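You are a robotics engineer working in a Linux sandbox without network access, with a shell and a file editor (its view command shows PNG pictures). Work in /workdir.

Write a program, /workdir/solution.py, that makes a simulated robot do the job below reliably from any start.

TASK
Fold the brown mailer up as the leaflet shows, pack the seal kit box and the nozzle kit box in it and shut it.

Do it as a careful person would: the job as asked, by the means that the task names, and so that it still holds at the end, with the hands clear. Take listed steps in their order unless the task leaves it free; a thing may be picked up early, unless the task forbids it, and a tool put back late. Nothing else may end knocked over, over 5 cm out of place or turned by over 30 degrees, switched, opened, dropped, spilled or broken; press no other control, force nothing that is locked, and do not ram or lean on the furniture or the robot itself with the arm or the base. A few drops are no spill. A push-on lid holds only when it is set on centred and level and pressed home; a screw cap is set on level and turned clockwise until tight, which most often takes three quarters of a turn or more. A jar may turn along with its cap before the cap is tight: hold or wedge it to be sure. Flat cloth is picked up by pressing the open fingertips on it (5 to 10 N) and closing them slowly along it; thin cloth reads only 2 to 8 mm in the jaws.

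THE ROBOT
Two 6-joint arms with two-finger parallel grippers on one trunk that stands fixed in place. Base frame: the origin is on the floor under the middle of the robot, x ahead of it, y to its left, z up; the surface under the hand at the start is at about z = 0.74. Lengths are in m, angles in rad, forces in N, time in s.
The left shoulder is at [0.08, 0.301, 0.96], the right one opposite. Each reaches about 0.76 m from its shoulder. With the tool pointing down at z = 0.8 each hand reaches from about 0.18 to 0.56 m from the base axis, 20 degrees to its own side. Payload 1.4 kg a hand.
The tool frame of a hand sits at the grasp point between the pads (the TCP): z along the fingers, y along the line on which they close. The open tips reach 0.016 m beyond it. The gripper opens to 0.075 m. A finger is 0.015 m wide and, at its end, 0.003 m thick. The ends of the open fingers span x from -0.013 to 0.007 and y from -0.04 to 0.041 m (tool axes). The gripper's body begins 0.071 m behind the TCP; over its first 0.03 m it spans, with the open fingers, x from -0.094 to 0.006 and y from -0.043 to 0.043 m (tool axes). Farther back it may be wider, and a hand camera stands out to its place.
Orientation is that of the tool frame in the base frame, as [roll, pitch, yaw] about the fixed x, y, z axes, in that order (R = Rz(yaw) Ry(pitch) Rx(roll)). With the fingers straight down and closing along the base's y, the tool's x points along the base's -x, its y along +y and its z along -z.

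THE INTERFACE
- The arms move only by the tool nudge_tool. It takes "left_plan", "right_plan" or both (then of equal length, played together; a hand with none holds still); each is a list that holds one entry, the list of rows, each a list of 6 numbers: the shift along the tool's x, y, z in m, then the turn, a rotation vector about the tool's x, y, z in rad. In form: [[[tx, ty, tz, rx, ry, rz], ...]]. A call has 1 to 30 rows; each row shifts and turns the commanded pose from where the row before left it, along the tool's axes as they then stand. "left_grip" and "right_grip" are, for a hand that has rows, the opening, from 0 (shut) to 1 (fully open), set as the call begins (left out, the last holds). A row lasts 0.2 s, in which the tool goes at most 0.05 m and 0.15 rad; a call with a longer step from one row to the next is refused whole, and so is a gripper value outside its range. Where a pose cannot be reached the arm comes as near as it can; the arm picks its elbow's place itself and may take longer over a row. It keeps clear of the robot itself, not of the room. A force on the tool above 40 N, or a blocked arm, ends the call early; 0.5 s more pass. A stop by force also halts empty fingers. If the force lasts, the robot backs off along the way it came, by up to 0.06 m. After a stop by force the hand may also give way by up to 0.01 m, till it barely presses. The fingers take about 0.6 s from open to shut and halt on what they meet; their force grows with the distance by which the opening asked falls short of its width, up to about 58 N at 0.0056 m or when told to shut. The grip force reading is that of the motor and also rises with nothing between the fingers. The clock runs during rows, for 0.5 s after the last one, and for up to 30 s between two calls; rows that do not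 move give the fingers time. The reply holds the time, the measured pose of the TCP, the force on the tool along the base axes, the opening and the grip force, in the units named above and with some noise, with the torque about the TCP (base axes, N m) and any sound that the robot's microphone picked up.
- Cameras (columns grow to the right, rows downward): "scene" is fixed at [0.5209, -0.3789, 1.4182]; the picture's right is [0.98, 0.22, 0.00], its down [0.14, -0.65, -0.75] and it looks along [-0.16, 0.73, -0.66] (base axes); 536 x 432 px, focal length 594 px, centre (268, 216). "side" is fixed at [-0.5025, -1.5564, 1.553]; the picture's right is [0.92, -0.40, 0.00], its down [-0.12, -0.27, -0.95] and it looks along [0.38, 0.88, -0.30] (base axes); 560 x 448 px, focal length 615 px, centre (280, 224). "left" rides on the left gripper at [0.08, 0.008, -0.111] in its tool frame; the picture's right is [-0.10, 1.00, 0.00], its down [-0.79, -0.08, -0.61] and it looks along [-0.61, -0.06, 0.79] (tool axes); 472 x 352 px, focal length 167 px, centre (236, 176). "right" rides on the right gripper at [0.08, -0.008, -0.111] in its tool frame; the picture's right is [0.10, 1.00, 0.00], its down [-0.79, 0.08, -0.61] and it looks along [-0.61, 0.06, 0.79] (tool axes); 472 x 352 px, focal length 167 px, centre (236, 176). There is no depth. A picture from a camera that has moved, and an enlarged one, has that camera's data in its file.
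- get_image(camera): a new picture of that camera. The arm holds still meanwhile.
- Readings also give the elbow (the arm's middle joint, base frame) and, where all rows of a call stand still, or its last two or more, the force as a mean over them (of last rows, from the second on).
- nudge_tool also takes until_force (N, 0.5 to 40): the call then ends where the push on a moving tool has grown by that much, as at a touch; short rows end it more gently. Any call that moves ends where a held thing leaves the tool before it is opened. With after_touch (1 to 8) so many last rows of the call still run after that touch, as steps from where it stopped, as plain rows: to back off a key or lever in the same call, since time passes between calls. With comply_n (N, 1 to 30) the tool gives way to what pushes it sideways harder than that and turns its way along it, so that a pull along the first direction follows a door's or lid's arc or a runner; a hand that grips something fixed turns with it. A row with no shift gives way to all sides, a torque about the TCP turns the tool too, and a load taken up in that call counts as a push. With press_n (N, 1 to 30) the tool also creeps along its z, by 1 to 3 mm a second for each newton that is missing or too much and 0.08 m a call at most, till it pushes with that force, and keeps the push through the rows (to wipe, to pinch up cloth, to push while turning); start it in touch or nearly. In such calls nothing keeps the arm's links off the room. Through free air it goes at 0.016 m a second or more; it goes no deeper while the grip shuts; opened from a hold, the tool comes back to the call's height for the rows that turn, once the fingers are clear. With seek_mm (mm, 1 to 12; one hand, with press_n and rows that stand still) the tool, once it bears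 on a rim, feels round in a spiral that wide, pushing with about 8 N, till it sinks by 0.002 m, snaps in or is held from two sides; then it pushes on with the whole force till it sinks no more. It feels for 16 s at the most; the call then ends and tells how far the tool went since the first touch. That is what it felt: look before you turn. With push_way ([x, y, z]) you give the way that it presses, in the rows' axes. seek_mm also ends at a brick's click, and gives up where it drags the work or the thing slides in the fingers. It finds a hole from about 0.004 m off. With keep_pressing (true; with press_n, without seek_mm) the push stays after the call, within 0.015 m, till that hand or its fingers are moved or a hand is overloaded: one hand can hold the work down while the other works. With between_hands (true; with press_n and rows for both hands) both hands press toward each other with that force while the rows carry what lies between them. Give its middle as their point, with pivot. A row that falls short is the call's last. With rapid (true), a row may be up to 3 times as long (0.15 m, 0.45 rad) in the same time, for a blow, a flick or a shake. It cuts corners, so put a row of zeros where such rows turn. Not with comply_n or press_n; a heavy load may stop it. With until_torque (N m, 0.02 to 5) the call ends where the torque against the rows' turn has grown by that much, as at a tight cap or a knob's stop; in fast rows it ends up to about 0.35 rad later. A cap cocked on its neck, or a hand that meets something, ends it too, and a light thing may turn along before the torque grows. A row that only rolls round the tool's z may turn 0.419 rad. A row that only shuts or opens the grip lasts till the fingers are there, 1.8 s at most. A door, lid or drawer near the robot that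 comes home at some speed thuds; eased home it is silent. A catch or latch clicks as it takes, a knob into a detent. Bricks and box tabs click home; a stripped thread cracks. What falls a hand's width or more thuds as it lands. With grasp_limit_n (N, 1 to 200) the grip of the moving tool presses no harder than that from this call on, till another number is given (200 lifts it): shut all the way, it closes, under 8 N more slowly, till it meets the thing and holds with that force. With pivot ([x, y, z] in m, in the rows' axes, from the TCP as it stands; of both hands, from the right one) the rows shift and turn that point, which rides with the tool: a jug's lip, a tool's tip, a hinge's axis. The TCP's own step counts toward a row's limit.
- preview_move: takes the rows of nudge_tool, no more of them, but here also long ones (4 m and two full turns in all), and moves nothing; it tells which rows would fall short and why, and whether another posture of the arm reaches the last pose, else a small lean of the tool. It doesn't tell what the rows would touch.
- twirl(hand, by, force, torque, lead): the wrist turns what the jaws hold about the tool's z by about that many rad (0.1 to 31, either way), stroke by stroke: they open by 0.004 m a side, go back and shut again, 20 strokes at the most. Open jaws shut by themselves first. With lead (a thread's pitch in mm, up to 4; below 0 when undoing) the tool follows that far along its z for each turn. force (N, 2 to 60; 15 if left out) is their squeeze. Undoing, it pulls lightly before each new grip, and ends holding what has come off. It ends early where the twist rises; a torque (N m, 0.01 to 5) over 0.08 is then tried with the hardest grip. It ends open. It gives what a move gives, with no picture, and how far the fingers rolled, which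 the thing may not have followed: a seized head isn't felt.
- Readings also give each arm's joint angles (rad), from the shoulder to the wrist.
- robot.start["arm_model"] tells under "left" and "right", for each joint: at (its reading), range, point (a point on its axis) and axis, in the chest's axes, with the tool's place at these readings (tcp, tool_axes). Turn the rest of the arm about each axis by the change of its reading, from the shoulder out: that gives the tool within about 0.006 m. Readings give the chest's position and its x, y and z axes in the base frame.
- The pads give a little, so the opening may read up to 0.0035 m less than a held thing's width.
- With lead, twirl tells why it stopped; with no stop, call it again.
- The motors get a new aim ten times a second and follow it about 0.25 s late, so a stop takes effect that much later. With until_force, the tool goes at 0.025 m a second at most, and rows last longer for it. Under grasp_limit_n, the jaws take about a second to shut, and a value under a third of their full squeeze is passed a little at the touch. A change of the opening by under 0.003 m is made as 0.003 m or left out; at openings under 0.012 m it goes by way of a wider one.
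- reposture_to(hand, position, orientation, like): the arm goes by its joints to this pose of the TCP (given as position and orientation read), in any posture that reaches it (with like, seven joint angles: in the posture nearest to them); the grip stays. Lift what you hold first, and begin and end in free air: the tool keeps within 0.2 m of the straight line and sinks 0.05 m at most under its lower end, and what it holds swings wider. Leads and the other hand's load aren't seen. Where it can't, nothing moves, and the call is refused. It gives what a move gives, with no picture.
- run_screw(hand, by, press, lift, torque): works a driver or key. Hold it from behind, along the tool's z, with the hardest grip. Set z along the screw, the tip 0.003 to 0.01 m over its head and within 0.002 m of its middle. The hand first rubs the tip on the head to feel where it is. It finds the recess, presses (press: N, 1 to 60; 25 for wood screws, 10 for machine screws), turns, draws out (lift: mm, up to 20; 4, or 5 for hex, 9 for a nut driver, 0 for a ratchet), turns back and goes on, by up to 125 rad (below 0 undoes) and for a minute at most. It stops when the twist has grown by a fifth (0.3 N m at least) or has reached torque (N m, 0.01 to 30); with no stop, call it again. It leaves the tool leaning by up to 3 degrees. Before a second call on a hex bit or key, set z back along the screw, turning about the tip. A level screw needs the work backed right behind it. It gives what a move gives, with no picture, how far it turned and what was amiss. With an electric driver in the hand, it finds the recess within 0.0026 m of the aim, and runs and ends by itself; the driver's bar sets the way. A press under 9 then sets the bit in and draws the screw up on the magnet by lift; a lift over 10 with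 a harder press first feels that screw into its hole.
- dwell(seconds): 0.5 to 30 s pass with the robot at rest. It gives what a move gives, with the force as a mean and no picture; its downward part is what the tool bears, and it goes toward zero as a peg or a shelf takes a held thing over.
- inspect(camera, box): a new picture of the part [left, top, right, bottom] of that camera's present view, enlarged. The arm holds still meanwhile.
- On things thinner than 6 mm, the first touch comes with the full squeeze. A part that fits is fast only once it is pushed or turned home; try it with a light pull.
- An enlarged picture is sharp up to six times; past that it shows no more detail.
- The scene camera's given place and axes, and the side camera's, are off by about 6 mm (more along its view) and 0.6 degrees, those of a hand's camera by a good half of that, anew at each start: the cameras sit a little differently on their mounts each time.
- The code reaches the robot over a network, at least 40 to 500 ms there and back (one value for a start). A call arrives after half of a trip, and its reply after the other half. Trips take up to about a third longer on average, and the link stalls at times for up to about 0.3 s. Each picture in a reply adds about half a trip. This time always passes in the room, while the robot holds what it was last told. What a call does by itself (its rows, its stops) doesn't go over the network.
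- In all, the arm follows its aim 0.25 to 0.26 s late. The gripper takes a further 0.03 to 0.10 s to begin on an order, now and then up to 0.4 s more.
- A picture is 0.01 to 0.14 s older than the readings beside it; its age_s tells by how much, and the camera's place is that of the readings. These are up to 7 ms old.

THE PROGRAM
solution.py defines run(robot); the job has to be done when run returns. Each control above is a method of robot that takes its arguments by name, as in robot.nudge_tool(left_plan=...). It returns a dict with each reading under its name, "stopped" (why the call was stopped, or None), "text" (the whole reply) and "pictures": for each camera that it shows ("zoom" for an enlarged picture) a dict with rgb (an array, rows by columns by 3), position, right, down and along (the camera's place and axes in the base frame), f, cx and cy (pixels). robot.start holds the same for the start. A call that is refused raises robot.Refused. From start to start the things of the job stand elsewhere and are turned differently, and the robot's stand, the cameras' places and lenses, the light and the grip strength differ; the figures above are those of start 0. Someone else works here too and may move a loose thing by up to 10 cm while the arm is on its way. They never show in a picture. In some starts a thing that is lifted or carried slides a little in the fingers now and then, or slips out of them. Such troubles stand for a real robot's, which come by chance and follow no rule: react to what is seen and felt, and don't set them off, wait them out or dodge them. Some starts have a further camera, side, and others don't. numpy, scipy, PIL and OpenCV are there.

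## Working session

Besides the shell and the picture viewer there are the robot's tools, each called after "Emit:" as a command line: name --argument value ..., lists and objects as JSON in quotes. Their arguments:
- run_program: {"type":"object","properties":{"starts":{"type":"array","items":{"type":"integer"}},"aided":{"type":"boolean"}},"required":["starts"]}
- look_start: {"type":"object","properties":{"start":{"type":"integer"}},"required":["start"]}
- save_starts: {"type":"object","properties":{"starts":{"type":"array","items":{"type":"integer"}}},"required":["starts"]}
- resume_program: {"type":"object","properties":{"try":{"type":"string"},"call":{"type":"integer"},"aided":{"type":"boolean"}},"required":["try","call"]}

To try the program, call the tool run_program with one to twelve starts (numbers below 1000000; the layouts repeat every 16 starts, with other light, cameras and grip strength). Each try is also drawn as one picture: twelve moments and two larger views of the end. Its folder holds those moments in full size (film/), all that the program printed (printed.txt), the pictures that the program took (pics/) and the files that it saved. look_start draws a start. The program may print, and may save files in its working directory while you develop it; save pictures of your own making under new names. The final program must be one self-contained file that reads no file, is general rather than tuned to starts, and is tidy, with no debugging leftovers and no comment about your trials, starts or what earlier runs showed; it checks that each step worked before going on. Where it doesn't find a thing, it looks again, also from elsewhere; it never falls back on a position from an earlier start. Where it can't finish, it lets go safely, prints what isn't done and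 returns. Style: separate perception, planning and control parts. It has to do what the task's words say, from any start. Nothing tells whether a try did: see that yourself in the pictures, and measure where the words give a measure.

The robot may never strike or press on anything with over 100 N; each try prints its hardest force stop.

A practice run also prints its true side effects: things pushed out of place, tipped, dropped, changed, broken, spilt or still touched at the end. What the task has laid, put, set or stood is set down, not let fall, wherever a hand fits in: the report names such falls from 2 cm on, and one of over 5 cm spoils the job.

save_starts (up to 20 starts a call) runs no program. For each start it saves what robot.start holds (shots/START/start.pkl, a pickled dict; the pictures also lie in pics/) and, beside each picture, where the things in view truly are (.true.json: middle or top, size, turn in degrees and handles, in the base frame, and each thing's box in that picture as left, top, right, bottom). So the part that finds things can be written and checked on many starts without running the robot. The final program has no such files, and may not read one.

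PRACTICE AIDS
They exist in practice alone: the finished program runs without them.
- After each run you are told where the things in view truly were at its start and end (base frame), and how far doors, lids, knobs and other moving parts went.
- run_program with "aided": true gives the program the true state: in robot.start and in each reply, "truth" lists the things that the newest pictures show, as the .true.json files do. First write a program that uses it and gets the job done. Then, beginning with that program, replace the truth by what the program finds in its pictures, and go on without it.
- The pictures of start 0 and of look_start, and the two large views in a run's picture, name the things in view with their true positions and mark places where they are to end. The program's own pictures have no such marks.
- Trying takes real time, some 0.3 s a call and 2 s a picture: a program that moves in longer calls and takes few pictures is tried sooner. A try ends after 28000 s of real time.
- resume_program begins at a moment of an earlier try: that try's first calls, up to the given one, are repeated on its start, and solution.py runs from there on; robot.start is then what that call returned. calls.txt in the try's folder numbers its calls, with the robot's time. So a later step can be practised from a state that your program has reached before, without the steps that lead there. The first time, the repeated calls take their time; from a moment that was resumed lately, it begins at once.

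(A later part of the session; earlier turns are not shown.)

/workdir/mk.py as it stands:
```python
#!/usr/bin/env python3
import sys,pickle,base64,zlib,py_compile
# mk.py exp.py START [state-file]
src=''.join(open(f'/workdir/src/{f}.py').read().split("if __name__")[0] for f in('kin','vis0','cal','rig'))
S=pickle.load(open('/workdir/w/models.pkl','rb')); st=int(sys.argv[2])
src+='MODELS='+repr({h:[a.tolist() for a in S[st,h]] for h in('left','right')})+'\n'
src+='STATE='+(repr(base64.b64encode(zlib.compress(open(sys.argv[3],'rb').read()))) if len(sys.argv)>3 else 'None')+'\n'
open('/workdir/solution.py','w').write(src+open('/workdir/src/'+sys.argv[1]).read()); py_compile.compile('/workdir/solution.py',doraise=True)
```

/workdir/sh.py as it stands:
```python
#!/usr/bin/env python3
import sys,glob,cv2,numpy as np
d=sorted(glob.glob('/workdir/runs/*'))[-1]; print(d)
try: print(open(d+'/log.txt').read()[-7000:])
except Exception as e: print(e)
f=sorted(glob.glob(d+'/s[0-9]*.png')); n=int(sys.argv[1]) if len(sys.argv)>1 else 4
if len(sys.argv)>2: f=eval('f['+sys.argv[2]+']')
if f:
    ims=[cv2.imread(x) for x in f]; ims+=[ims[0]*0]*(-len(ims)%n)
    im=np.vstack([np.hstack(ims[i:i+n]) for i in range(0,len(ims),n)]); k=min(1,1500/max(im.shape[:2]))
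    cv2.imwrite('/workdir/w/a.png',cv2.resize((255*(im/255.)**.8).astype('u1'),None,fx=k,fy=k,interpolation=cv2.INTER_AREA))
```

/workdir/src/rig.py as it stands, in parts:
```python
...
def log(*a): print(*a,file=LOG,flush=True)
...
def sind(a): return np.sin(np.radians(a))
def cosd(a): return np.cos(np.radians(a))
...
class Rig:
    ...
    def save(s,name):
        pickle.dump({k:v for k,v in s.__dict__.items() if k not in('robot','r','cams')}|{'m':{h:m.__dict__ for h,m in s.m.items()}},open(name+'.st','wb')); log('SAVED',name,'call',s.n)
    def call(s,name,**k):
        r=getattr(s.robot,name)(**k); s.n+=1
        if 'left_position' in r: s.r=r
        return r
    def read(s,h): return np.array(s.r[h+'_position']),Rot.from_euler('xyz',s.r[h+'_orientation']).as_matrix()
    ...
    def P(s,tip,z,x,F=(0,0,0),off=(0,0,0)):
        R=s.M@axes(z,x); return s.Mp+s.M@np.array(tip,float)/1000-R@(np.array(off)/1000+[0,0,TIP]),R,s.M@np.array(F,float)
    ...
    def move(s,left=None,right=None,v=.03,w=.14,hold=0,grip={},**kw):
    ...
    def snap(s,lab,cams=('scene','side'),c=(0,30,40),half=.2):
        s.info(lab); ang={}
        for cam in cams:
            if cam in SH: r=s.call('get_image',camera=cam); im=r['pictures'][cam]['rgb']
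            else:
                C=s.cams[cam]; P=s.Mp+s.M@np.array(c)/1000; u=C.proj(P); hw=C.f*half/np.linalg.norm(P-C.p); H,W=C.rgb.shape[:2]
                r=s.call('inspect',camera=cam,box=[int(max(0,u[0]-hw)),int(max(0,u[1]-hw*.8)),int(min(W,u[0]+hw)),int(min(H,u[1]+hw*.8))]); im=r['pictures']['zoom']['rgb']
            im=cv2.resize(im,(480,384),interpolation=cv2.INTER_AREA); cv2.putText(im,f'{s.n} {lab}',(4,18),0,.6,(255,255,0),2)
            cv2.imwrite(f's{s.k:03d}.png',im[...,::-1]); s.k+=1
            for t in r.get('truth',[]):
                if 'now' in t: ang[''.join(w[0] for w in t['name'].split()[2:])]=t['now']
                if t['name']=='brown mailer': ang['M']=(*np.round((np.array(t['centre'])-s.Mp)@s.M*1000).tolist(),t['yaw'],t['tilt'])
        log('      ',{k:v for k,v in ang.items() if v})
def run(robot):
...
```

View /workdir/w/a.png

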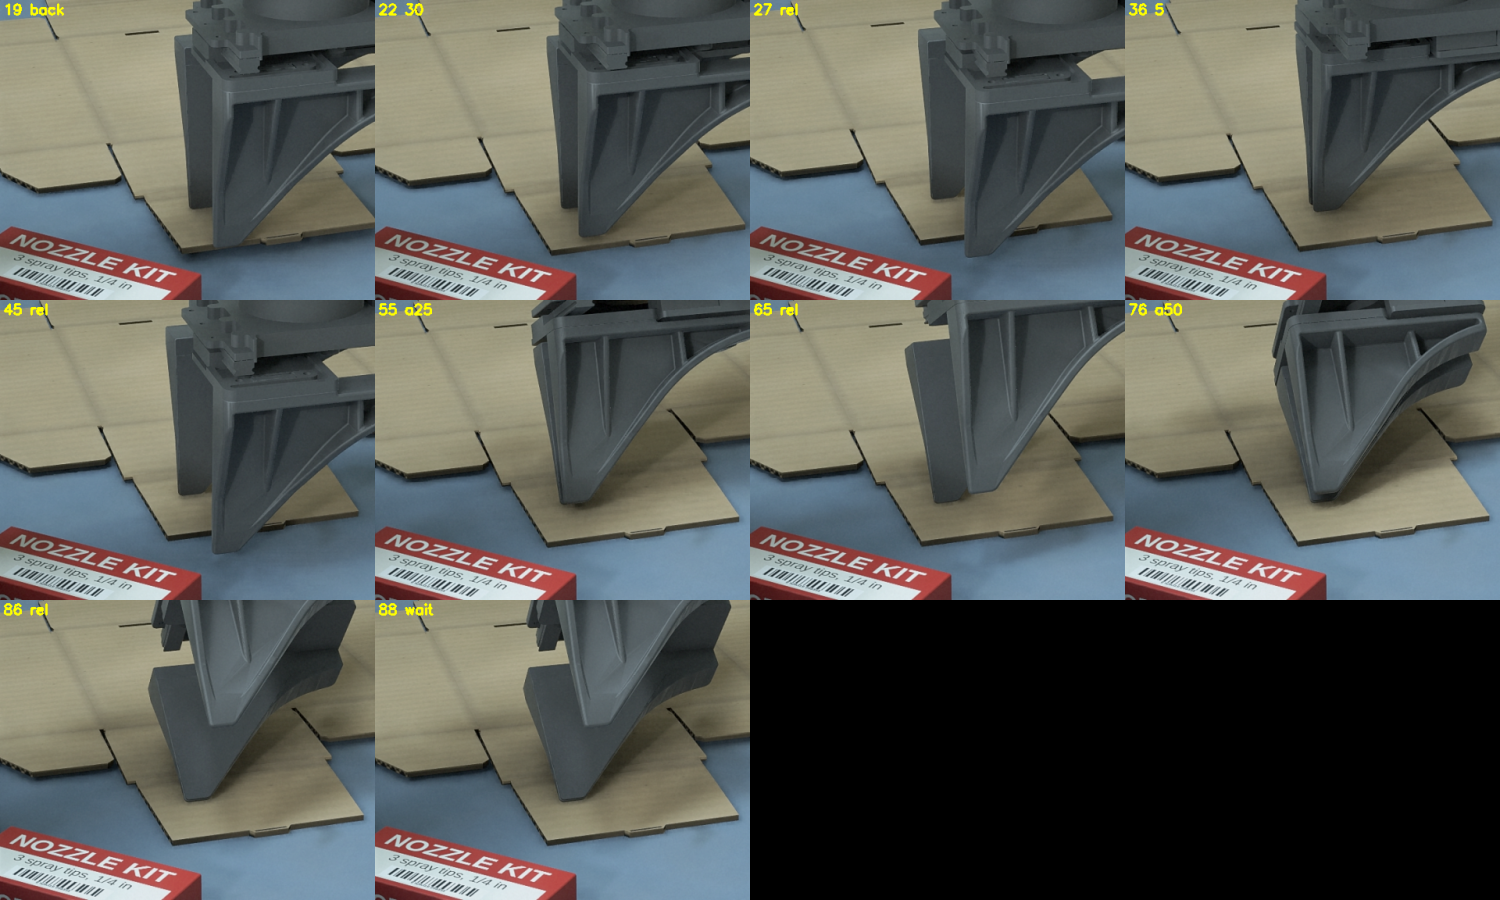

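```bash
cd /workdir; python3 -c "import mujoco" ; cat > src/x6.py <<'EOF'
def main(g,P):
    X=(0,-1,0); y0=-10
    def Z(a): return (-sind(a),0,-cosd(a))
    c=(110,y0,50)
    def S(l): g.snap(l,('side',),c=c,half=.14)
    g.move(right=[g.goal['right']],hold=4,grip={'right':1},grasp_limit_n=200)
    g.move(right=[P((190,y0,100),Z(0),X)],left=[P((-60,0,100),Z(-30),X)],grip={'left':.6})
    g.move(right=[P((225,y0+30,40),Z(35),X)],left=[P((-60,0,10),Z(0),(-1,0,0))],grip={'right':0})
    g.move(right=[P((222,y0+30,6),Z(40),X)],left=[P((-60,0,3),Z(0),(-1,0,0))],v=.005)
    g.move(left=[P((-60,0,3),Z(0),(-1,0,0),(0,0,-12))]); S('held'); g.save('held')
    y0=20
    g.move(right=[P((200,y0,6),Z(40),X),P((180,y0,10),Z(40),X)],v=.008); S('under')
    def A(th,r=50): return P((88+r*cosd(th)+4*sind(th),y0,1.5+r*sind(th)-4*cosd(th)),Z(max(0,55-max(th-90,0))),X)
    g.move(right=[P((150,y0,12),Z(55),X),A(30)],v=.008); S('30')
    th0=30
    for th in (60,90,120,145):
        g.move(right=[A(t) for t in np.linspace(th0,th,6)],v=.01,hold=2); S(f'{th}')
        th0=max(25,th-75)
        g.move(right=[A(t) for t in np.linspace(th,th0,6)],v=.01,hold=2); S(f'rel')
    g.move(hold=25,right=[g.goal['right']]); S('wait')
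EOF
./mk.py x6.py 9 runs/015_start9/lifted.st && ./dry.py 9
```

```text
call 40 {'R-b-L': 2, 'R-f-L': 2}
call 42 {'R-b-L': 2, 'R-f-L': 2}
 dry done
```

```bash
cd /workdir; sed -i 's/Z(0),(-1,0,0)/Z(-38),(-1,0,0)/g; s/P((-60,0,3)/P((-70,0,6)/g; s/P((-60,0,10)/P((-70,0,14)/' src/x6.py; ./mk.py x6.py 9 runs/015_start9/lifted.st && ./dry.py 9
```

```text
call 22 {'left-c-table': 14}
call 24 {'left-c-table': 14}
call 26 {'left-c-table': 14}
call 28 {'left-c-table': 14}
call 30 {'left-c-table': 14}
call 32 {'left-c-table': 14}
call 34 {'left-c-table': 14}
call 36 {'left-c-table': 14}
call 38 {'left-c-table': 14}
call 40 {'left-c-table': 14}
call 42 {'left-c-table': 14}
call 44 {'left-c-table': 14}
 dry done
```

Emit:
resume_program --try "runs/015_start9" --call 17 --aided true

```text
start 9: the program ran to its end; ended at 66 s after 28 calls; force stops 0; side effects: spares mailer is still touched; picture: runs/017_start9/film.png
truly, at the start (base frame, m): brown mailer middle [0.389, -0.088, 0.741], turned -99.0 degrees; seal kit box middle [0.572, 0.161, 0.75], turned -174.0 degrees; brown mailer inside top [0.393, -0.089, 0.743], turned -99.0 degrees; nozzle kit box middle [0.255, -0.316, 0.75], turned -52.0 degrees; brown mailer right wall top middle [0.365, -0.241, 0.741], turned to -0.0 degrees (shut 90.0, open 0.0); brown mailer right inner wall middle [0.36, -0.275, 0.741], turned to -0.0 degrees (shut 90.0, open 0.0); brown mailer right front ear middle [0.292, -0.182, 0.741], turned to -0.0 degrees (shut 90.0, open 0.0); brown mailer right outer wall middle [0.371, -0.207, 0.741], turned to -0.0 degrees (shut 90.0, open 0.0); brown mailer right back ear middle [0.453, -0.207, 0.741], turned to 0.0 degrees (shut 90.0, open 0.0); brown mailer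 front wall middle [0.308, -0.075, 0.741], turned to 0.0 degrees (shut 90.0, open 0.0); inlet valve middle [0.182, -0.37, 0.753], turned -135.0 degrees; inlet valve middle [0.224, -0.412, 0.753], turned -110.0 degrees; brown mailer back wall middle [0.471, -0.101, 0.741], turned to -0.0 degrees (shut 90.0, open 0.0); inlet valve middle [0.267, -0.455, 0.753], turned -85.0 degrees; brown mailer right lid wing middle [0.536, -0.213, 0.741], turned to 0.0 degrees (shut 90.0, open 0.0); brown mailer left front ear middle [0.325, 0.031, 0.741], turned to -0.0 degrees (shut 90.0, open 0.0)
truly, at the end (base frame, m): brown mailer middle [0.394, -0.079, 0.741], turned -99.0 degrees; seal kit box middle [0.572, 0.161, 0.75], turned -174.0 degrees; brown mailer inside top [0.398, -0.08, 0.743], turned -99.0 degrees; nozzle kit box middle [0.255, -0.316, 0.75], turned -52.0 degrees; brown mailer right wall top middle [0.375, -0.195, 0.802], turned to 0.8 degrees (shut 90.0, open 0.0); brown mailer right outer wall middle [0.377, -0.18, 0.77], turned to 64.7 degrees (shut 90.0, open 0.0); brown mailer right inner wall middle [0.374, -0.199, 0.835], turned to 18.8 degrees (shut 90.0, open 0.0); brown mailer left outer wall middle [0.413, 0.039, 0.742], turned to 0.0 degrees (shut 90.0, open 0.0); brown mailer left wall top middle [0.419, 0.073, 0.742], turned to 0.0 degrees (shut 90.0, open 0.0); brown mailer right back ear middle [0.457, -0.199, 0.742], turned to 0.0 degrees (shut 90.0, open 0.0); brown mailer left front ear middle [0.33, 0.04, 0.742], turned to 0.0 degrees (shut 90.0, open 0.0); brown mailer left back ear middle [0.491, 0.014, 0.742], turned to 0.0 degrees (shut 90.0, open 0.0); brown mailer front wall middle [0.312, -0.066, 0.742], turned to 0.1 degrees (shut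 90.0, open 0.0); brown mailer back wall middle [0.476, -0.093, 0.741], turned to 0.0 degrees (shut 90.0, open 0.0); brown mailer right front ear middle [0.296, -0.173, 0.742], turned to 0.1 degrees (shut 90.0, open 0.0); brown mailer left inner wall middle [0.424, 0.107, 0.742], turned to -0.0 degrees (shut 90.0, open 0.0)
truly, parts that move: brown mailer right wall top turns from 90 (shut) to 0 (open) degrees: -0 at the start, -0.9 to 7.6 on the way, 0.8 at the end; brown mailer right inner wall turns from 90 (shut) to 0 (open) degrees: -0 at the start, -0 to 44.3 on the way, 18.8 at the end; brown mailer right front ear turns from 90 (shut) to 0 (open) degrees: -0 at the start, -0 to 0.1 on the way, 0.1 at the end; brown mailer right outer wall turns from 90 (shut) to 0 (open) degrees: -0 at the start, -0.1 to 126.8 on the way, 64.7 at the end; brown mailer right back ear turns from 90 (shut) to 0 (open) degrees: 0 at the start, 0 to 0 on the way, 0 at the end; brown mailer front wall turns from 90 (shut) to 0 (open) degrees: 0 at the start, 0 to 0.1 on the way, 0.1 at the end; brown mailer back wall turns from 90 (shut) to 0 (open) degrees: -0 at the start, -0.1 to -0 on the way, 0 at the end; brown mailer right lid wing turns from 90 (shut) to 0 (open) degrees: 0 at the start, 0 to 0 on the way, 0 at the end
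```

```bash
cd /workdir; ./sh.py 4
```

```text
/workdir/runs/017_start9
[22] held L [-72.6  -1.2   3.8] F[-0.2  2.  11.8] w45.0 R [222.2  17.7   6.5] F[ 0.5 -0.4  0.2] w0.0
       {'M': (-9.0, 3.0, 1.0, -99.0, 0), 'riw': 17.7, 'fw': 0.1, 'rfe': 0.1}
SAVED held call 23
[24] under L [-72.9  -1.2   3.7] F[-0.8  2.1 13.1] w45.0 R [186.3  19.    6.1] F[ 3.1  1.9 -0.9] w0.0
       {'M': (-9.0, 4.0, 1.0, -99.0, 0), 'riw': 27.8, 'rwt': 4.7, 'fw': 0.1, 'rfe': 0.1}
[26] 30 L [-73.1  -1.4   3.7] F[ 0.7  1.2 11.8] w45.0 R [142.1  18.6  15.9] F[ 4.2  0.6 -1. ] w0.0
       {'M': (-9.0, 4.0, 1.0, -99.0, 0), 'rwt': 7.6, 'riw': 31.2, 'row': 15.4, 'fw': 0.1, 'rfe': 0.1}
[28] 60 L [-73.1  -1.4   3.7] F[ 0.6  0.2 12.2] w45.0 R [124.   19.8  36.3] F[ 2.6  1.1 -1. ] w0.0
       {'M': (-10.0, 4.0, 1.0, -99.0, 0), 'rwt': 2.4, 'riw': 18.8, 'row': 40.0, 'fw': 0.1, 'rfe': 0.1}
[30] rel L [-73.1  -1.4   3.7] F[ 0.1  1.6 12.2] w45.0 R [137.5  19.9  16.9] F[-0.4 -0.9 -0.2] w0.0
       {'M': (-10.0, 4.0, 1.0, -99.0, 0), 'rwt': 2.8, 'riw': 22.7, 'row': 25.4, 'fw': 0.1, 'rfe': 0.1}
[32] 90 L [-73.1  -1.4   3.7] F[ 1.1  1.4 12.3] w45.0 R [97.6 20.1 46.1] F[ 3.3  1.4 -1.2] w0.0
       {'M': (-10.0, 4.0, 1.0, -99.0, 0), 'rwt': 0.9, 'row': 68.3, 'riw': 19.0, 'fw': 0.1, 'rfe': 0.1}
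[34] rel L [-73.1  -1.4   3.7] F[ 0.7  1.9 12.2] w45.0 R [135.5  20.4  18.1] F[-0.8 -0.   1. ] w0.0
       {'M': (-10.0, 4.0, 1.0, -99.0, 0), 'rwt': 0.9, 'riw': 19.0, 'row': 32.0, 'fw': 0.1, 'rfe': 0.1}
[36] 120 L [-73.1  -1.6   3.6] F[-0.2  0.6 12.4] w45.0 R [73.3 18.5 42.6] F[ 2.2 -1.  -0.7] w0.0
       {'M': (-10.0, 4.0, 1.0, -99.0, 0), 'rwt': 0.8, 'row': 99.0, 'riw': 18.9, 'fw': 0.1, 'rfe': 0.1}
[38] rel L [-73.   -1.7   3.6] F[ 0.1 -0.8 12.1] w45.0 R [125.7  19.7  33.8] F[ 0.6  1.3 -0.1] w0.0
       {'M': (-10.0, 4.0, 1.0, -99.0, 0), 'rwt': 0.8, 'riw': 18.8, 'row': 48.9, 'fw': 0.1, 'rfe': 0.1}
[40] 145 L [-73.   -1.7   3.6] F[-1.  -1.1 12. ] w45.0 R [54.9 18.8 36.2] F[ 2.3 -2.4 -0.8] w0.0
       {'M': (-10.0, 4.0, 1.0, -99.0, 0), 'rwt': 0.8, 'row': 126.8, 'riw': 18.8, 'fw': 0.1, 'rfe': 0.1}
[42] rel L [-73.   -1.7   3.6] F[ 0.1 -0.8 12.2] w45.0 R [108.   20.4  47.4] F[-0.8 -1.5  0.3] w0.0
       {'M': (-10.0, 4.0, 1.0, -99.0, 0), 'rwt': 0.8, 'row': 64.7, 'riw': 18.8, 'fw': 0.1, 'rfe': 0.1}
[44] wait L [-73.   -1.7   3.6] F[-1.1 -0.2 13.2] w45.0 R [108.1  20.5  47.4] F[-0.9 -1.1  0.4] w0.0
       {'M': (-10.0, 4.0, 1.0, -99.0, 0), 'rwt': 0.8, 'row': 64.7, 'riw': 18.8, 'fw': 0.1, 'rfe': 0.1}
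```

View /workdir/w/a.png

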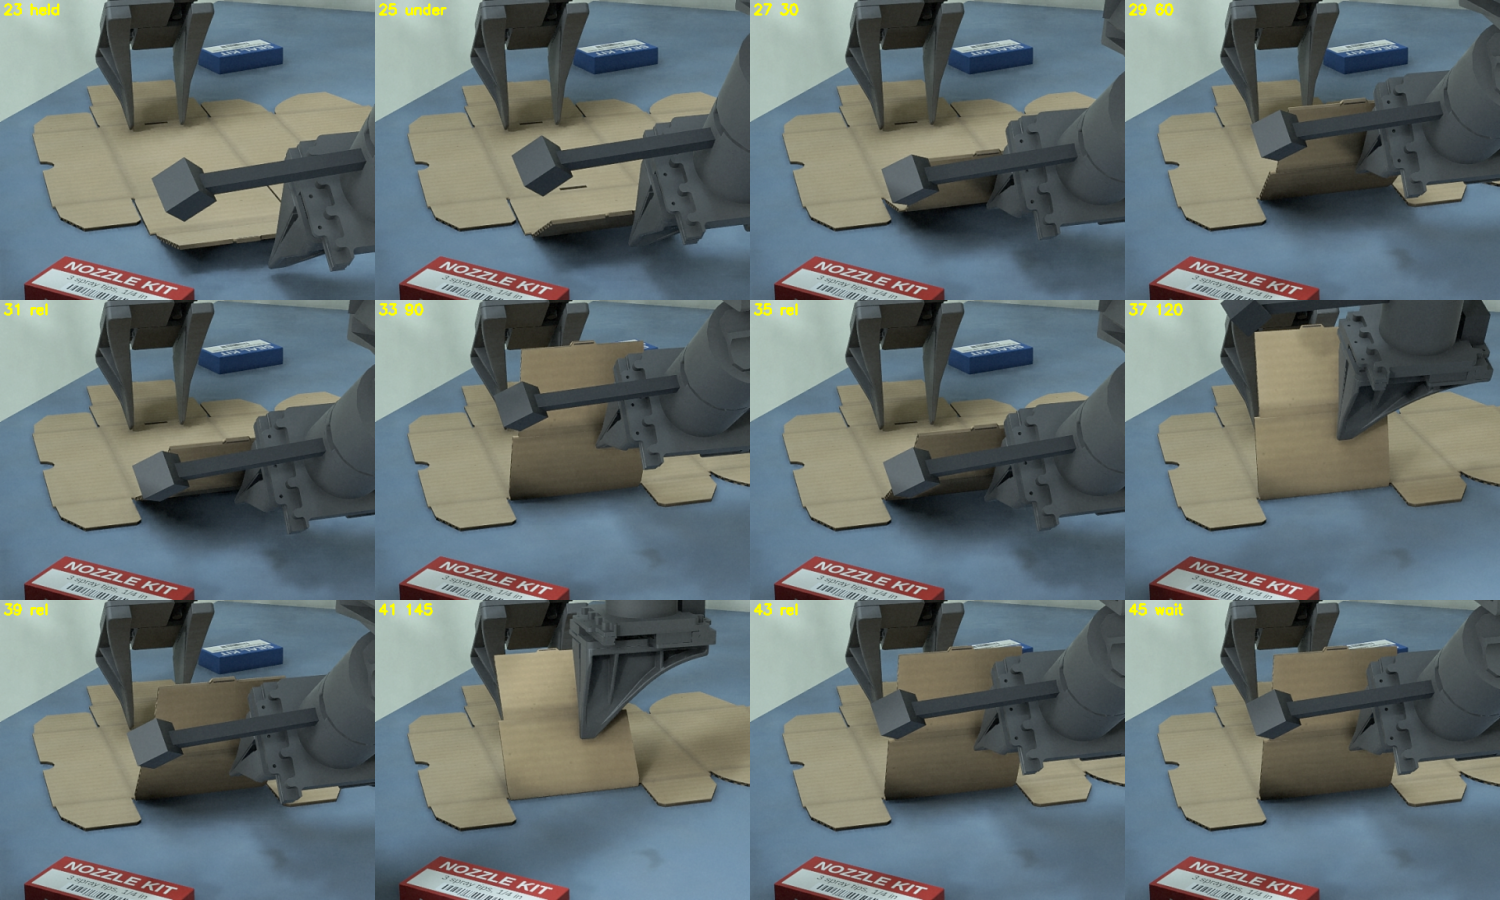

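```bash
cd /workdir
cat > src/x6.py <<'EOF'
def main(g,P):
    X=(0,-1,0); y0=20
    def Z(a): return (-sind(a),0,-cosd(a))
    c=(80,y0,30)
    def S(l): g.snap(l,('side',),c=c,half=.14)
    XL=(-1,0,0)
    g.move(left=[P((-70,0,20),Z(-30),XL),P((-180,0,20),Z(-30),XL)])
    g.move(left=[P((-180,0,5),Z(-30),XL)],v=.005);g.move(left=[P((-180,0,5),Z(-30),XL,(0,0,-14))])
    g.move(right=[P((200,y0,6),Z(40),X),P((180,y0,10),Z(40),X)],v=.008)
    def A(th,r=50,F=0): return P((78+r*cosd(th)+4*sind(th),y0,1.5+r*sind(th)-3*cosd(th)),Z(np.interp(th,[90,160],[55,0])),X,(0,0,-F))
    g.move(right=[P((150,y0,12),Z(55),X),A(30)],v=.008)
    th0=30
    for th in (155,170,180):
        g.move(right=[A(t) for t in np.linspace(th0,th,12)],v=.012,hold=2); S(f'{th}')
        if th==180: g.move(right=[A(180,F=8)],hold=2); S('press')
        th0=60
        g.move(right=[A(t) for t in np.linspace(th,th0,12)],v=.015,hold=2); S(f'rel')
    g.move(right=[P((130,y0,180),Z(0),X),P((20,y0,180),Z(0),X),P((20,y0,60),Z(-20),X)])
    def B(th,r=50): return P((78+r*cosd(th)-4*sind(th),y0,1.5+r*sind(th)+3*cosd(th)),Z(np.interp(th,[0,90],[0,-40])),X)
    for th in (45,0):
        g.move(right=[B(t) for t in np.linspace(110,th,12)],v=.012,hold=2); S(f'back{th}')
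        g.move(right=[B(t) for t in np.linspace(th,110,12)],v=.015,hold=2); S(f'rel')
EOF
./mk.py x6.py 9 runs/017_start9/held.st && ./dry.py 9
```

```text
UNREACHABLE right 0 [0.5 1.2 0.7 1.6 2.  0.8]
ABORT reach
 dry done
```

```bash
cd /workdir; sed -i 's/P((20,y0,60),Z(-20),X)/P((20,y0,60),Z(0),X)/; s/\[0,-40\]/[0,-25]/; s/th,110,12/th,100,12/; s/(110,th,12)/(100,th,12)/' src/x6.py; ./mk.py x6.py 9 runs/017_start9/held.st && ./dry.py 9
```

```text
 dry done
```

Emit:
resume_program --try "runs/017_start9" --call 23 --aided true

```text
start 9: the program ran to its end; ended at 84 s after 28 calls; force stops 0; side effects: spares mailer left inner is still touched; picture: runs/018_start9/film.png
truly, at the start (base frame, m): brown mailer middle [0.389, -0.088, 0.741], turned -99.0 degrees; seal kit box middle [0.572, 0.161, 0.75], turned -174.0 degrees; brown mailer inside top [0.393, -0.089, 0.743], turned -99.0 degrees; nozzle kit box middle [0.255, -0.316, 0.75], turned -52.0 degrees; brown mailer right wall top middle [0.365, -0.241, 0.741], turned to -0.0 degrees (shut 90.0, open 0.0); brown mailer right inner wall middle [0.36, -0.275, 0.741], turned to -0.0 degrees (shut 90.0, open 0.0); brown mailer right front ear middle [0.292, -0.182, 0.741], turned to -0.0 degrees (shut 90.0, open 0.0); brown mailer right outer wall middle [0.371, -0.207, 0.741], turned to -0.0 degrees (shut 90.0, open 0.0); brown mailer right back ear middle [0.453, -0.207, 0.741], turned to 0.0 degrees (shut 90.0, open 0.0); brown mailer front wall middle [0.308, -0.075, 0.741], turned to 0.0 degrees (shut 90.0, open 0.0); inlet valve middle [0.182, -0.37, 0.753], turned -135.0 degrees; inlet valve middle [0.224, -0.412, 0.753], turned -110.0 degrees; brown mailer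 back wall middle [0.471, -0.101, 0.741], turned to -0.0 degrees (shut 90.0, open 0.0); inlet valve middle [0.267, -0.455, 0.753], turned -85.0 degrees; brown mailer right lid wing middle [0.536, -0.213, 0.741], turned to 0.0 degrees (shut 90.0, open 0.0); brown mailer left front ear middle [0.325, 0.031, 0.741], turned to -0.0 degrees (shut 90.0, open 0.0)
truly, at the end (base frame, m): brown mailer middle [0.394, -0.079, 0.742], turned -99.0 degrees; seal kit box middle [0.572, 0.161, 0.75], turned -174.0 degrees; brown mailer inside top [0.398, -0.08, 0.743], turned -99.0 degrees; nozzle kit box middle [0.255, -0.316, 0.75], turned -52.0 degrees; brown mailer left inner wall middle [0.424, 0.108, 0.741], turned to 0.5 degrees (shut 90.0, open 0.0); brown mailer left wall top middle [0.418, 0.074, 0.741], turned to -0.5 degrees (shut 90.0, open 0.0); brown mailer left outer wall middle [0.413, 0.04, 0.742], turned to -0.0 degrees (shut 90.0, open 0.0); brown mailer right outer wall middle [0.376, -0.195, 0.755], turned to 24.9 degrees (shut 90.0, open 0.0); brown mailer right wall top middle [0.371, -0.226, 0.769], turned to -0.5 degrees (shut 90.0, open 0.0); brown mailer right back ear middle [0.458, -0.198, 0.742], turned to 0.0 degrees (shut 90.0, open 0.0); brown mailer right inner wall middle [0.366, -0.252, 0.79], turned to 14.9 degrees (shut 90.0, open 0.0); brown mailer left front ear middle [0.33, 0.04, 0.742], turned to 1.2 degrees (shut 90.0, open 0.0); brown mailer left back ear middle [0.491, 0.015, 0.742], turned to 1.2 degrees (shut 90.0, open 0.0); brown mailer back wall middle [0.476, -0.092, 0.742], turned to -0.0 degrees (shut 90.0, open 0.0); brown mailer right front ear middle [0.297, -0.172, 0.742], turned to 0.2 degrees (shut 90.0, open 0.0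); brown mailer front wall middle [0.312, -0.066, 0.742], turned to 0.0 degrees (shut 90.0, open 0.0)
truly, parts that move: brown mailer right wall top turns from 90 (shut) to 0 (open) degrees: -0 at the start, -0.9 to 6.5 on the way, -0.5 at the end; brown mailer right inner wall turns from 90 (shut) to 0 (open) degrees: -0 at the start, -0 to 44.3 on the way, 14.9 at the end; brown mailer right front ear turns from 90 (shut) to 0 (open) degrees: -0 at the start, -0 to 0.2 on the way, 0.2 at the end; brown mailer right outer wall turns from 90 (shut) to 0 (open) degrees: -0 at the start, -0.1 to 142 on the way, 24.9 at the end; brown mailer right back ear turns from 90 (shut) to 0 (open) degrees: 0 at the start, 0 to 0 on the way, 0 at the end; brown mailer front wall turns from 90 (shut) to 0 (open) degrees: 0 at the start, 0 to 0.1 on the way, 0 at the end; brown mailer back wall turns from 90 (shut) to 0 (open) degrees: -0 at the start, -0.1 to -0 on the way, -0 at the end; brown mailer right lid wing turns from 90 (shut) to 0 (open) degrees: 0 at the start, 0 to 0.1 on the way, 0.1 at the end
```

```bash
cd /workdir; ./sh.py 4
```

```text
/workdir/runs/018_start9
[29] 155 L [-181.7   -0.8    3.6] F[-0.4  1.3 14. ] w44.9 R [45.9 18.9 30.3] F[ 2.9 -2.   2.4] w0.0
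       {'M': (-10.0, 4.0, 2.0, -99.0, 0), 'liw': 0.6, 'rwt': -0.5, 'row': 138.9, 'lwt': -0.5, 'riw': 14.7, 'lfe': 1.3, 'lbe': 1.3, 'rfe': 0.2, 'fw': 0.1}
[31] rel L [-181.6   -0.8    3.6] F[ 0.2  2.2 13.5] w44.9 R [106.3  19.3  43.6] F[-0.5 -1.4  0.5] w0.0
       {'M': (-10.0, 4.0, 2.0, -99.0, 0), 'liw': 0.6, 'rwt': -0.5, 'lwt': -0.5, 'row': 73.3, 'riw': 14.8, 'lfe': 1.3, 'lbe': 1.2, 'rfe': 0.2, 'rlw': 0.1}
[33] 170 L [-181.7   -0.8    3.6] F[ 0.8  0.9 13.2] w44.9 R [42.4 18.9 30.3] F[ 5.4 -2.1  8.5] w0.0
       {'M': (-10.0, 4.0, 1.0, -99.0, 0), 'liw': 0.6, 'rwt': -0.5, 'lwt': -0.5, 'row': 140.9, 'riw': 14.8, 'lfe': 1.3, 'lbe': 1.2, 'rfe': 0.2}
[35] rel L [-181.5   -0.9    3.6] F[ 1.2  2.  14.7] w44.9 R [106.4  20.   44.1] F[-1.  -0.8  1.2] w0.0
       {'M': (-10.0, 4.0, 2.0, -99.0, 0), 'liw': 0.6, 'lwt': -0.5, 'rwt': -0.5, 'row': 79.0, 'riw': 14.9, 'lfe': 1.3, 'lbe': 1.2, 'rfe': 0.2, 'rlw': 0.1}
[37] 180 L [-181.5   -0.8    3.6] F[ 0.7  1.4 13.2] w44.9 R [41.5 18.8 30.4] F[ 5.4 -0.7 13.3] w0.0
       {'M': (-10.0, 4.0, 1.0, -99.0, 0), 'liw': 0.5, 'rwt': -0.5, 'lwt': -0.5, 'row': 141.5, 'riw': 14.9, 'lfe': 1.3, 'lbe': 1.2, 'rfe': 0.2}
[39] press L [-181.5   -0.8    3.5] F[ 0.4  1.8 12.7] w44.9 R [41.6 19.  29.4] F[ 4.5 -2.3 20.8] w0.0
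       {'M': (-10.0, 4.0, 1.0, -99.0, 0), 'liw': 0.5, 'rwt': -0.5, 'lwt': -0.5, 'row': 142.0, 'riw': 14.9, 'lfe': 1.3, 'lbe': 1.2, 'rfe': 0.2}
[41] rel L [-181.5   -0.9    3.6] F[-0.7  1.4 14.7] w44.9 R [107.1  20.   43.2] F[-0.9 -1.7 -0.3] w0.0
       {'M': (-10.0, 4.0, 2.0, -99.0, 0), 'liw': 0.6, 'lwt': -0.5, 'rwt': -0.5, 'row': 82.9, 'riw': 14.9, 'lfe': 1.3, 'lbe': 1.2, 'rfe': 0.2, 'rlw': 0.1}
[44] back45 L [-181.4   -1.     3.6] F[ 1.   1.2 14. ] w44.9 R [109.4  18.8  37.3] F[-2.1  2.8  0.3] w0.0
       {'M': (-10.0, 4.0, 2.0, -99.0, 0), 'liw': 0.6, 'rwt': -0.5, 'lwt': -0.5, 'row': 46.4, 'riw': 14.9, 'lfe': 1.2, 'rfe': 0.2, 'lbe': 1.2, 'rlw': 0.1}
[46] rel L [-181.4   -1.     3.6] F[-0.5  1.5 13. ] w44.9 R [67.3 20.5 52.3] F[ 1.9 -1.5  0. ] w0.0
       {'M': (-10.0, 4.0, 2.0, -99.0, 0), 'liw': 0.6, 'lwt': -0.5, 'rwt': -0.5, 'row': 64.9, 'riw': 14.9, 'lfe': 1.2, 'lbe': 1.2, 'rfe': 0.2}
[48] back0 L [-181.4   -1.     3.6] F[ 0.5  1.  13.4] w44.9 R [127.6  19.6   6.3] F[-1.7  0.7  0.1] w0.0
       {'M': (-10.0, 4.0, 2.0, -99.0, 0), 'liw': 0.6, 'rwt': -0.5, 'row': 4.1, 'lwt': -0.5, 'riw': 14.9, 'low': -0.1, 'rfe': 0.2, 'lfe': 1.2, 'lbe': 1.2, 'rlw': 0.1}
[50] rel L [-181.4   -1.     3.6] F[ 0.1  1.6 13.9] w44.9 R [65.9 19.  52.5] F[ 1.2 -1.1 -0.1] w0.0
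       {'M': (-10.0, 4.0, 2.0, -99.0, 0), 'liw': 0.5, 'lwt': -0.5, 'row': 24.9, 'rwt': -0.5, 'riw': 14.9, 'lfe': 1.2, 'lbe': 1.2, 'rfe': 0.2}
```

View /workdir/w/a.png

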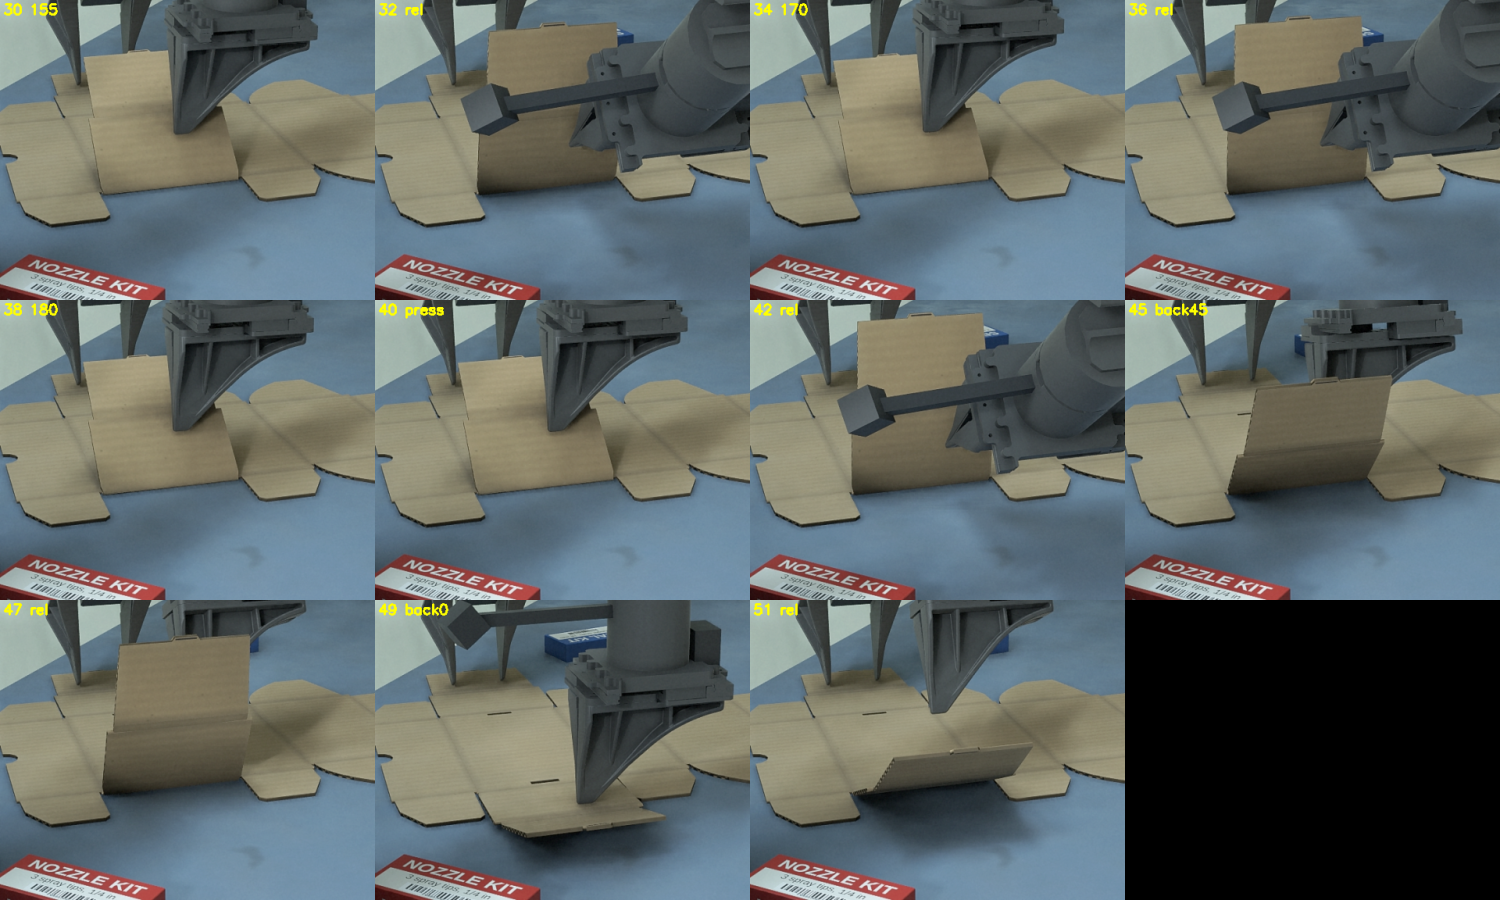

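```bash
cd /workdir; cat > src/x6.py <<'EOF'
def main(g,P):
    X=(0,-1,0); y0=20
    def Z(a): return (-sind(a),0,-cosd(a))
    c=(80,y0,30)
    def S(l): g.snap(l,('side',),c=c,half=.14)
    XL=(-1,0,0)
    g.move(right=[P((200,y0,6),Z(40),X),P((180,y0,10),Z(40),X)],v=.008)
    def A(th,r=50,F=0): return P((78+r*cosd(th)+4*sind(th),y0,1.5+r*sind(th)-3*cosd(th)),Z(np.interp(th,[90,160],[55,0])),X,(0,0,-F))
    g.move(right=[P((150,y0,12),Z(55),X),A(30)],v=.008)
    th0=30
    for th,t,lo in ((105,0,35),(105,0,35),(105,0,35),(105,10,35),(105,30,35),(105,90,35),(105,0,35),(150,0,60),(150,0,60),(150,30,60),(150,90,60)):
        g.move(right=[A(t) for t in np.linspace(th0,th,6)],v=.02)
        for i in range(0,t,30): g.call('dwell',seconds=min(t,30))
        th0=lo
        if t: S('max')
        g.move(right=[A(t) for t in np.linspace(th,th0,6)],v=.02); S(f'{th} {t}s rel')
    g.call('dwell',seconds=30);g.call('dwell',seconds=30); S('after 60')
EOF
python3 - <<'EOF'
s=open('/workdir/src/rig.py').read()
s=s.replace("log('      ',{k:v for k,v in ang.items() if v})","log('      ',' '.join(f'{k}={v}' for k,v in ang.items() if k=='M' or abs(v)>1.5))")
open('/workdir/src/rig.py','w').write(s)
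EOF
./mk.py x6.py 9 runs/017_start9/held.st && ./dry.py 9
```

```text
call 24 {'left-c-table': 14}
call 25 {'left-c-table': 14}
call 26 {'left-c-table': 14}
call 27 {'left-c-table': 14}
call 29 {'left-c-table': 14}
call 30 {'left-c-table': 14}
call 32 {'left-c-table': 14}
call 33 {'left-c-table': 14}
call 35 {'left-c-table': 14}
call 38 {'left-c-table': 14}
call 40 {'left-c-table': 14}
call 43 {'left-c-table': 14}
call 45 {'left-c-table': 14}
call 50 {'left-c-table': 14}
call 52 {'left-c-table': 14}
call 53 {'left-c-table': 14}
call 55 {'left-c-table': 14}
call 56 {'left-c-table': 14}
call 58 {'left-c-table': 14}
call 59 {'left-c-table': 14}
call 61 {'left-c-table': 14}
call 64 {'left-c-table': 14}
call 66 {'left-c-table': 14}
call 71 {'left-c-table': 14}
 dry done
```

Emit:
resume_program --try "runs/017_start9" --call 23 --aided true

```text
start 9: the program ran to its end; ended at 402 s after 52 calls; force stops 0; side effects: spares mailer is still touched; picture: runs/019_start9/film.png
truly, at the start (base frame, m): brown mailer middle [0.389, -0.088, 0.741], turned -99.0 degrees; seal kit box middle [0.572, 0.161, 0.75], turned -174.0 degrees; brown mailer inside top [0.393, -0.089, 0.743], turned -99.0 degrees; nozzle kit box middle [0.255, -0.316, 0.75], turned -52.0 degrees; brown mailer right wall top middle [0.365, -0.241, 0.741], turned to -0.0 degrees (shut 90.0, open 0.0); brown mailer right inner wall middle [0.36, -0.275, 0.741], turned to -0.0 degrees (shut 90.0, open 0.0); brown mailer right front ear middle [0.292, -0.182, 0.741], turned to -0.0 degrees (shut 90.0, open 0.0); brown mailer right outer wall middle [0.371, -0.207, 0.741], turned to -0.0 degrees (shut 90.0, open 0.0); brown mailer right back ear middle [0.453, -0.207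, 0.741], turned to 0.0 degrees (shut 90.0, open 0.0); brown mailer front wall middle [0.308, -0.075, 0.741], turned to 0.0 degrees (shut 90.0, open 0.0); inlet valve middle [0.182, -0.37, 0.753], turned -135.0 degrees; inlet valve middle [0.224, -0.412, 0.753], turned -110.0 degrees; brown mailer back wall middle [0.471, -0.101, 0.741], turned to -0.0 degrees (shut 90.0, open 0.0); inlet valve middle [0.267, -0.455, 0.753], turned -85.0 degrees; brown mailer right lid wing middle [0.536, -0.213, 0.741], turned to 0.0 degrees (shut 90.0, open 0.0); brown mailer left front ear middle [0.325, 0.031, 0.741], turned to -0.0 degrees (shut 90.0, open 0.0)
truly, at the end (base frame, m): brown mailer middle [0.395, -0.078, 0.741], turned -99.0 degrees; seal kit box middle [0.572, 0.161, 0.75], turned -174.0 degrees; brown mailer inside top [0.399, -0.078, 0.743], turned -99.0 degrees; nozzle kit box middle [0.255, -0.316, 0.75], turned -52.0 degrees; brown mailer right wall top middle [0.38, -0.173, 0.808], turned to 0.1 degrees (shut 90.0, open 0.0); brown mailer right outer wall middle [0.38, -0.169, 0.773], turned to 82.7 degrees (shut 90.0, open 0.0); brown mailer left outer wall middle [0.413, 0.041, 0.742], turned to 0.0 degrees (shut 90.0, open 0.0); brown mailer right inner wall middle [0.38, -0.169, 0.841], turned to 16.4 degrees (shut 90.0, open 0.0); brown mailer left wall top middle [0.419, 0.075, 0.742], turned to -0.0 degrees (shut 90.0, open 0.0); brown mailer right back ear middle [0.458, -0.197, 0.742], turned to -0.0 degrees (shut 90.0, open 0.0); brown mailer left front ear middle [0.331, 0.041, 0.742], turned to 0.0 degrees (shut 90.0, open 0.0); brown mailer left back ear middle [0.492, 0.016, 0.742], turned to 0.0 degrees (shut 90.0, open 0.0); brown mailer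 front wall middle [0.313, -0.065, 0.741], turned to 0.0 degrees (shut 90.0, open 0.0); brown mailer right front ear middle [0.297, -0.171, 0.742], turned to 0.0 degrees (shut 90.0, open 0.0); brown mailer back wall middle [0.477, -0.091, 0.741], turned to 0.0 degrees (shut 90.0, open 0.0); brown mailer left inner wall middle [0.424, 0.109, 0.742], turned to -0.0 degrees (shut 90.0, open 0.0)
truly, parts that move: brown mailer right wall top turns from 90 (shut) to 0 (open) degrees: -0 at the start, -0 to 7 on the way, 0.1 at the end; brown mailer right inner wall turns from 90 (shut) to 0 (open) degrees: -0 at the start, -0 to 28.4 on the way, 16.4 at the end; brown mailer right front ear turns from 90 (shut) to 0 (open) degrees: -0 at the start, -0 to 0.1 on the way, 0 at the end; brown mailer right outer wall turns from 90 (shut) to 0 (open) degrees: -0 at the start, -0 to 139.2 on the way, 82.7 at the end; brown mailer right back ear turns from 90 (shut) to 0 (open) degrees: 0 at the start, 0 to 0 on the way, -0 at the end; brown mailer front wall turns from 90 (shut) to 0 (open) degrees: 0 at the start, 0 to 0.1 on the way, 0 at the end; brown mailer back wall turns from 90 (shut) to 0 (open) degrees: -0 at the start, -0 to -0 on the way, 0 at the end; brown mailer right lid wing turns from 90 (shut) to 0 (open) degrees: 0 at the start, 0 to 0 on the way, 0 at the end
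```

```bash
cd /workdir; ./sh.py 4 | sed 's/ L \[.*w45.0//; s/ L \[.*w44.9//'
```

```text
/workdir/runs/019_start9
[27] 105 0s rel R [121.8  19.3  26.4] F[-0.6 -2.   0.8] w0.0
       M=(-11.0, 3.0, 1.0, -99.0, 0) row=45.0 riw=16.3
[30] 105 0s rel R [121.4  19.1  26.8] F[-0.7 -1.2  0.6] w0.0
       M=(-11.0, 3.0, 1.0, -99.0, 0) row=47.7 riw=16.3
[33] 105 0s rel R [120.9  19.9  26.8] F[-3.9 -4.2  2.5] w0.0
       M=(-11.0, 3.0, 1.0, -99.0, 0) row=49.6 riw=16.3
[36] max R [73.2 17.2 45.5] F[ 2.2 -0.3 -0.9] w0.0
       M=(-11.0, 3.0, 1.0, -99.0, 0) row=96.3 riw=16.3
[38] 105 10s rel R [122.6  19.6  26.8] F[-1.8 -3.   0. ] w0.0
       M=(-11.0, 3.0, 1.0, -99.0, 0) row=54.4 riw=16.3
[41] max R [72.5 19.  45.8] F[1.7 0.3 0. ] w0.0
       M=(-11.0, 3.0, 1.0, -99.0, 0) row=96.8 riw=16.3
[43] 105 30s rel R [120.5  19.6  27.3] F[-0.1 -2.3  0.8] w0.0
       M=(-11.0, 3.0, 1.0, -99.0, 0) row=54.8 riw=16.3
[48] max R [71.8 18.5 47.3] F[ 0.5  0.4 -0.1] w0.0
       M=(-11.0, 3.0, 1.0, -99.0, 0) row=97.6 riw=16.4
[50] 105 90s rel R [121.8  21.1  28.8] F[ 0.6  2.2 -0.5] w0.0
       M=(-11.0, 3.0, 1.0, -99.0, 0) row=55.3 riw=16.4
[53] 105 0s rel R [120.9  20.2  26.1] F[-1.2 -2.1  2.4] w0.0
       M=(-11.0, 3.0, 1.0, -99.0, 0) row=55.3 riw=16.4
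[56] 150 0s rel R [106.6  19.5  44.1] F[-0.3  2.3 -1.3] w0.0
       M=(-11.0, 3.0, 1.0, -99.0, 0) row=70.3 riw=16.4
[59] 150 0s rel R [105.1  19.1  42.2] F[-1.4 -1.6  3.5] w0.0
       M=(-11.0, 3.0, 1.0, -99.0, 0) row=74.5 riw=16.4
[62] max R [43.2 18.6 32.2] F[ 2.1 -0.4  0.9] w0.0
       M=(-11.0, 4.0, 1.0, -99.0, 0) row=139.0 riw=16.4
[64] 150 30s rel R [105.   20.2  42.7] F[-1.3 -1.   2. ] w0.0
       M=(-11.0, 4.0, 1.0, -99.0, 0) row=82.6 riw=16.4
[69] max R [43.2 19.9 31.5] F[ 2.1 -0.6  2.1] w0.0
       M=(-11.0, 4.0, 1.0, -99.0, 0) row=139.2 riw=16.4
[71] 150 90s rel R [105.7  19.   42.3] F[-1.2 -1.6  0.5] w0.0
       M=(-11.0, 4.0, 1.0, -99.0, 0) row=82.7 riw=16.4
[74] after 60 R [106.   19.3  41.9] F[ 0.2 -0.9 -0.3] w0.0
       M=(-11.0, 4.0, 1.0, -99.0, 0) row=82.7 riw=16.4
```

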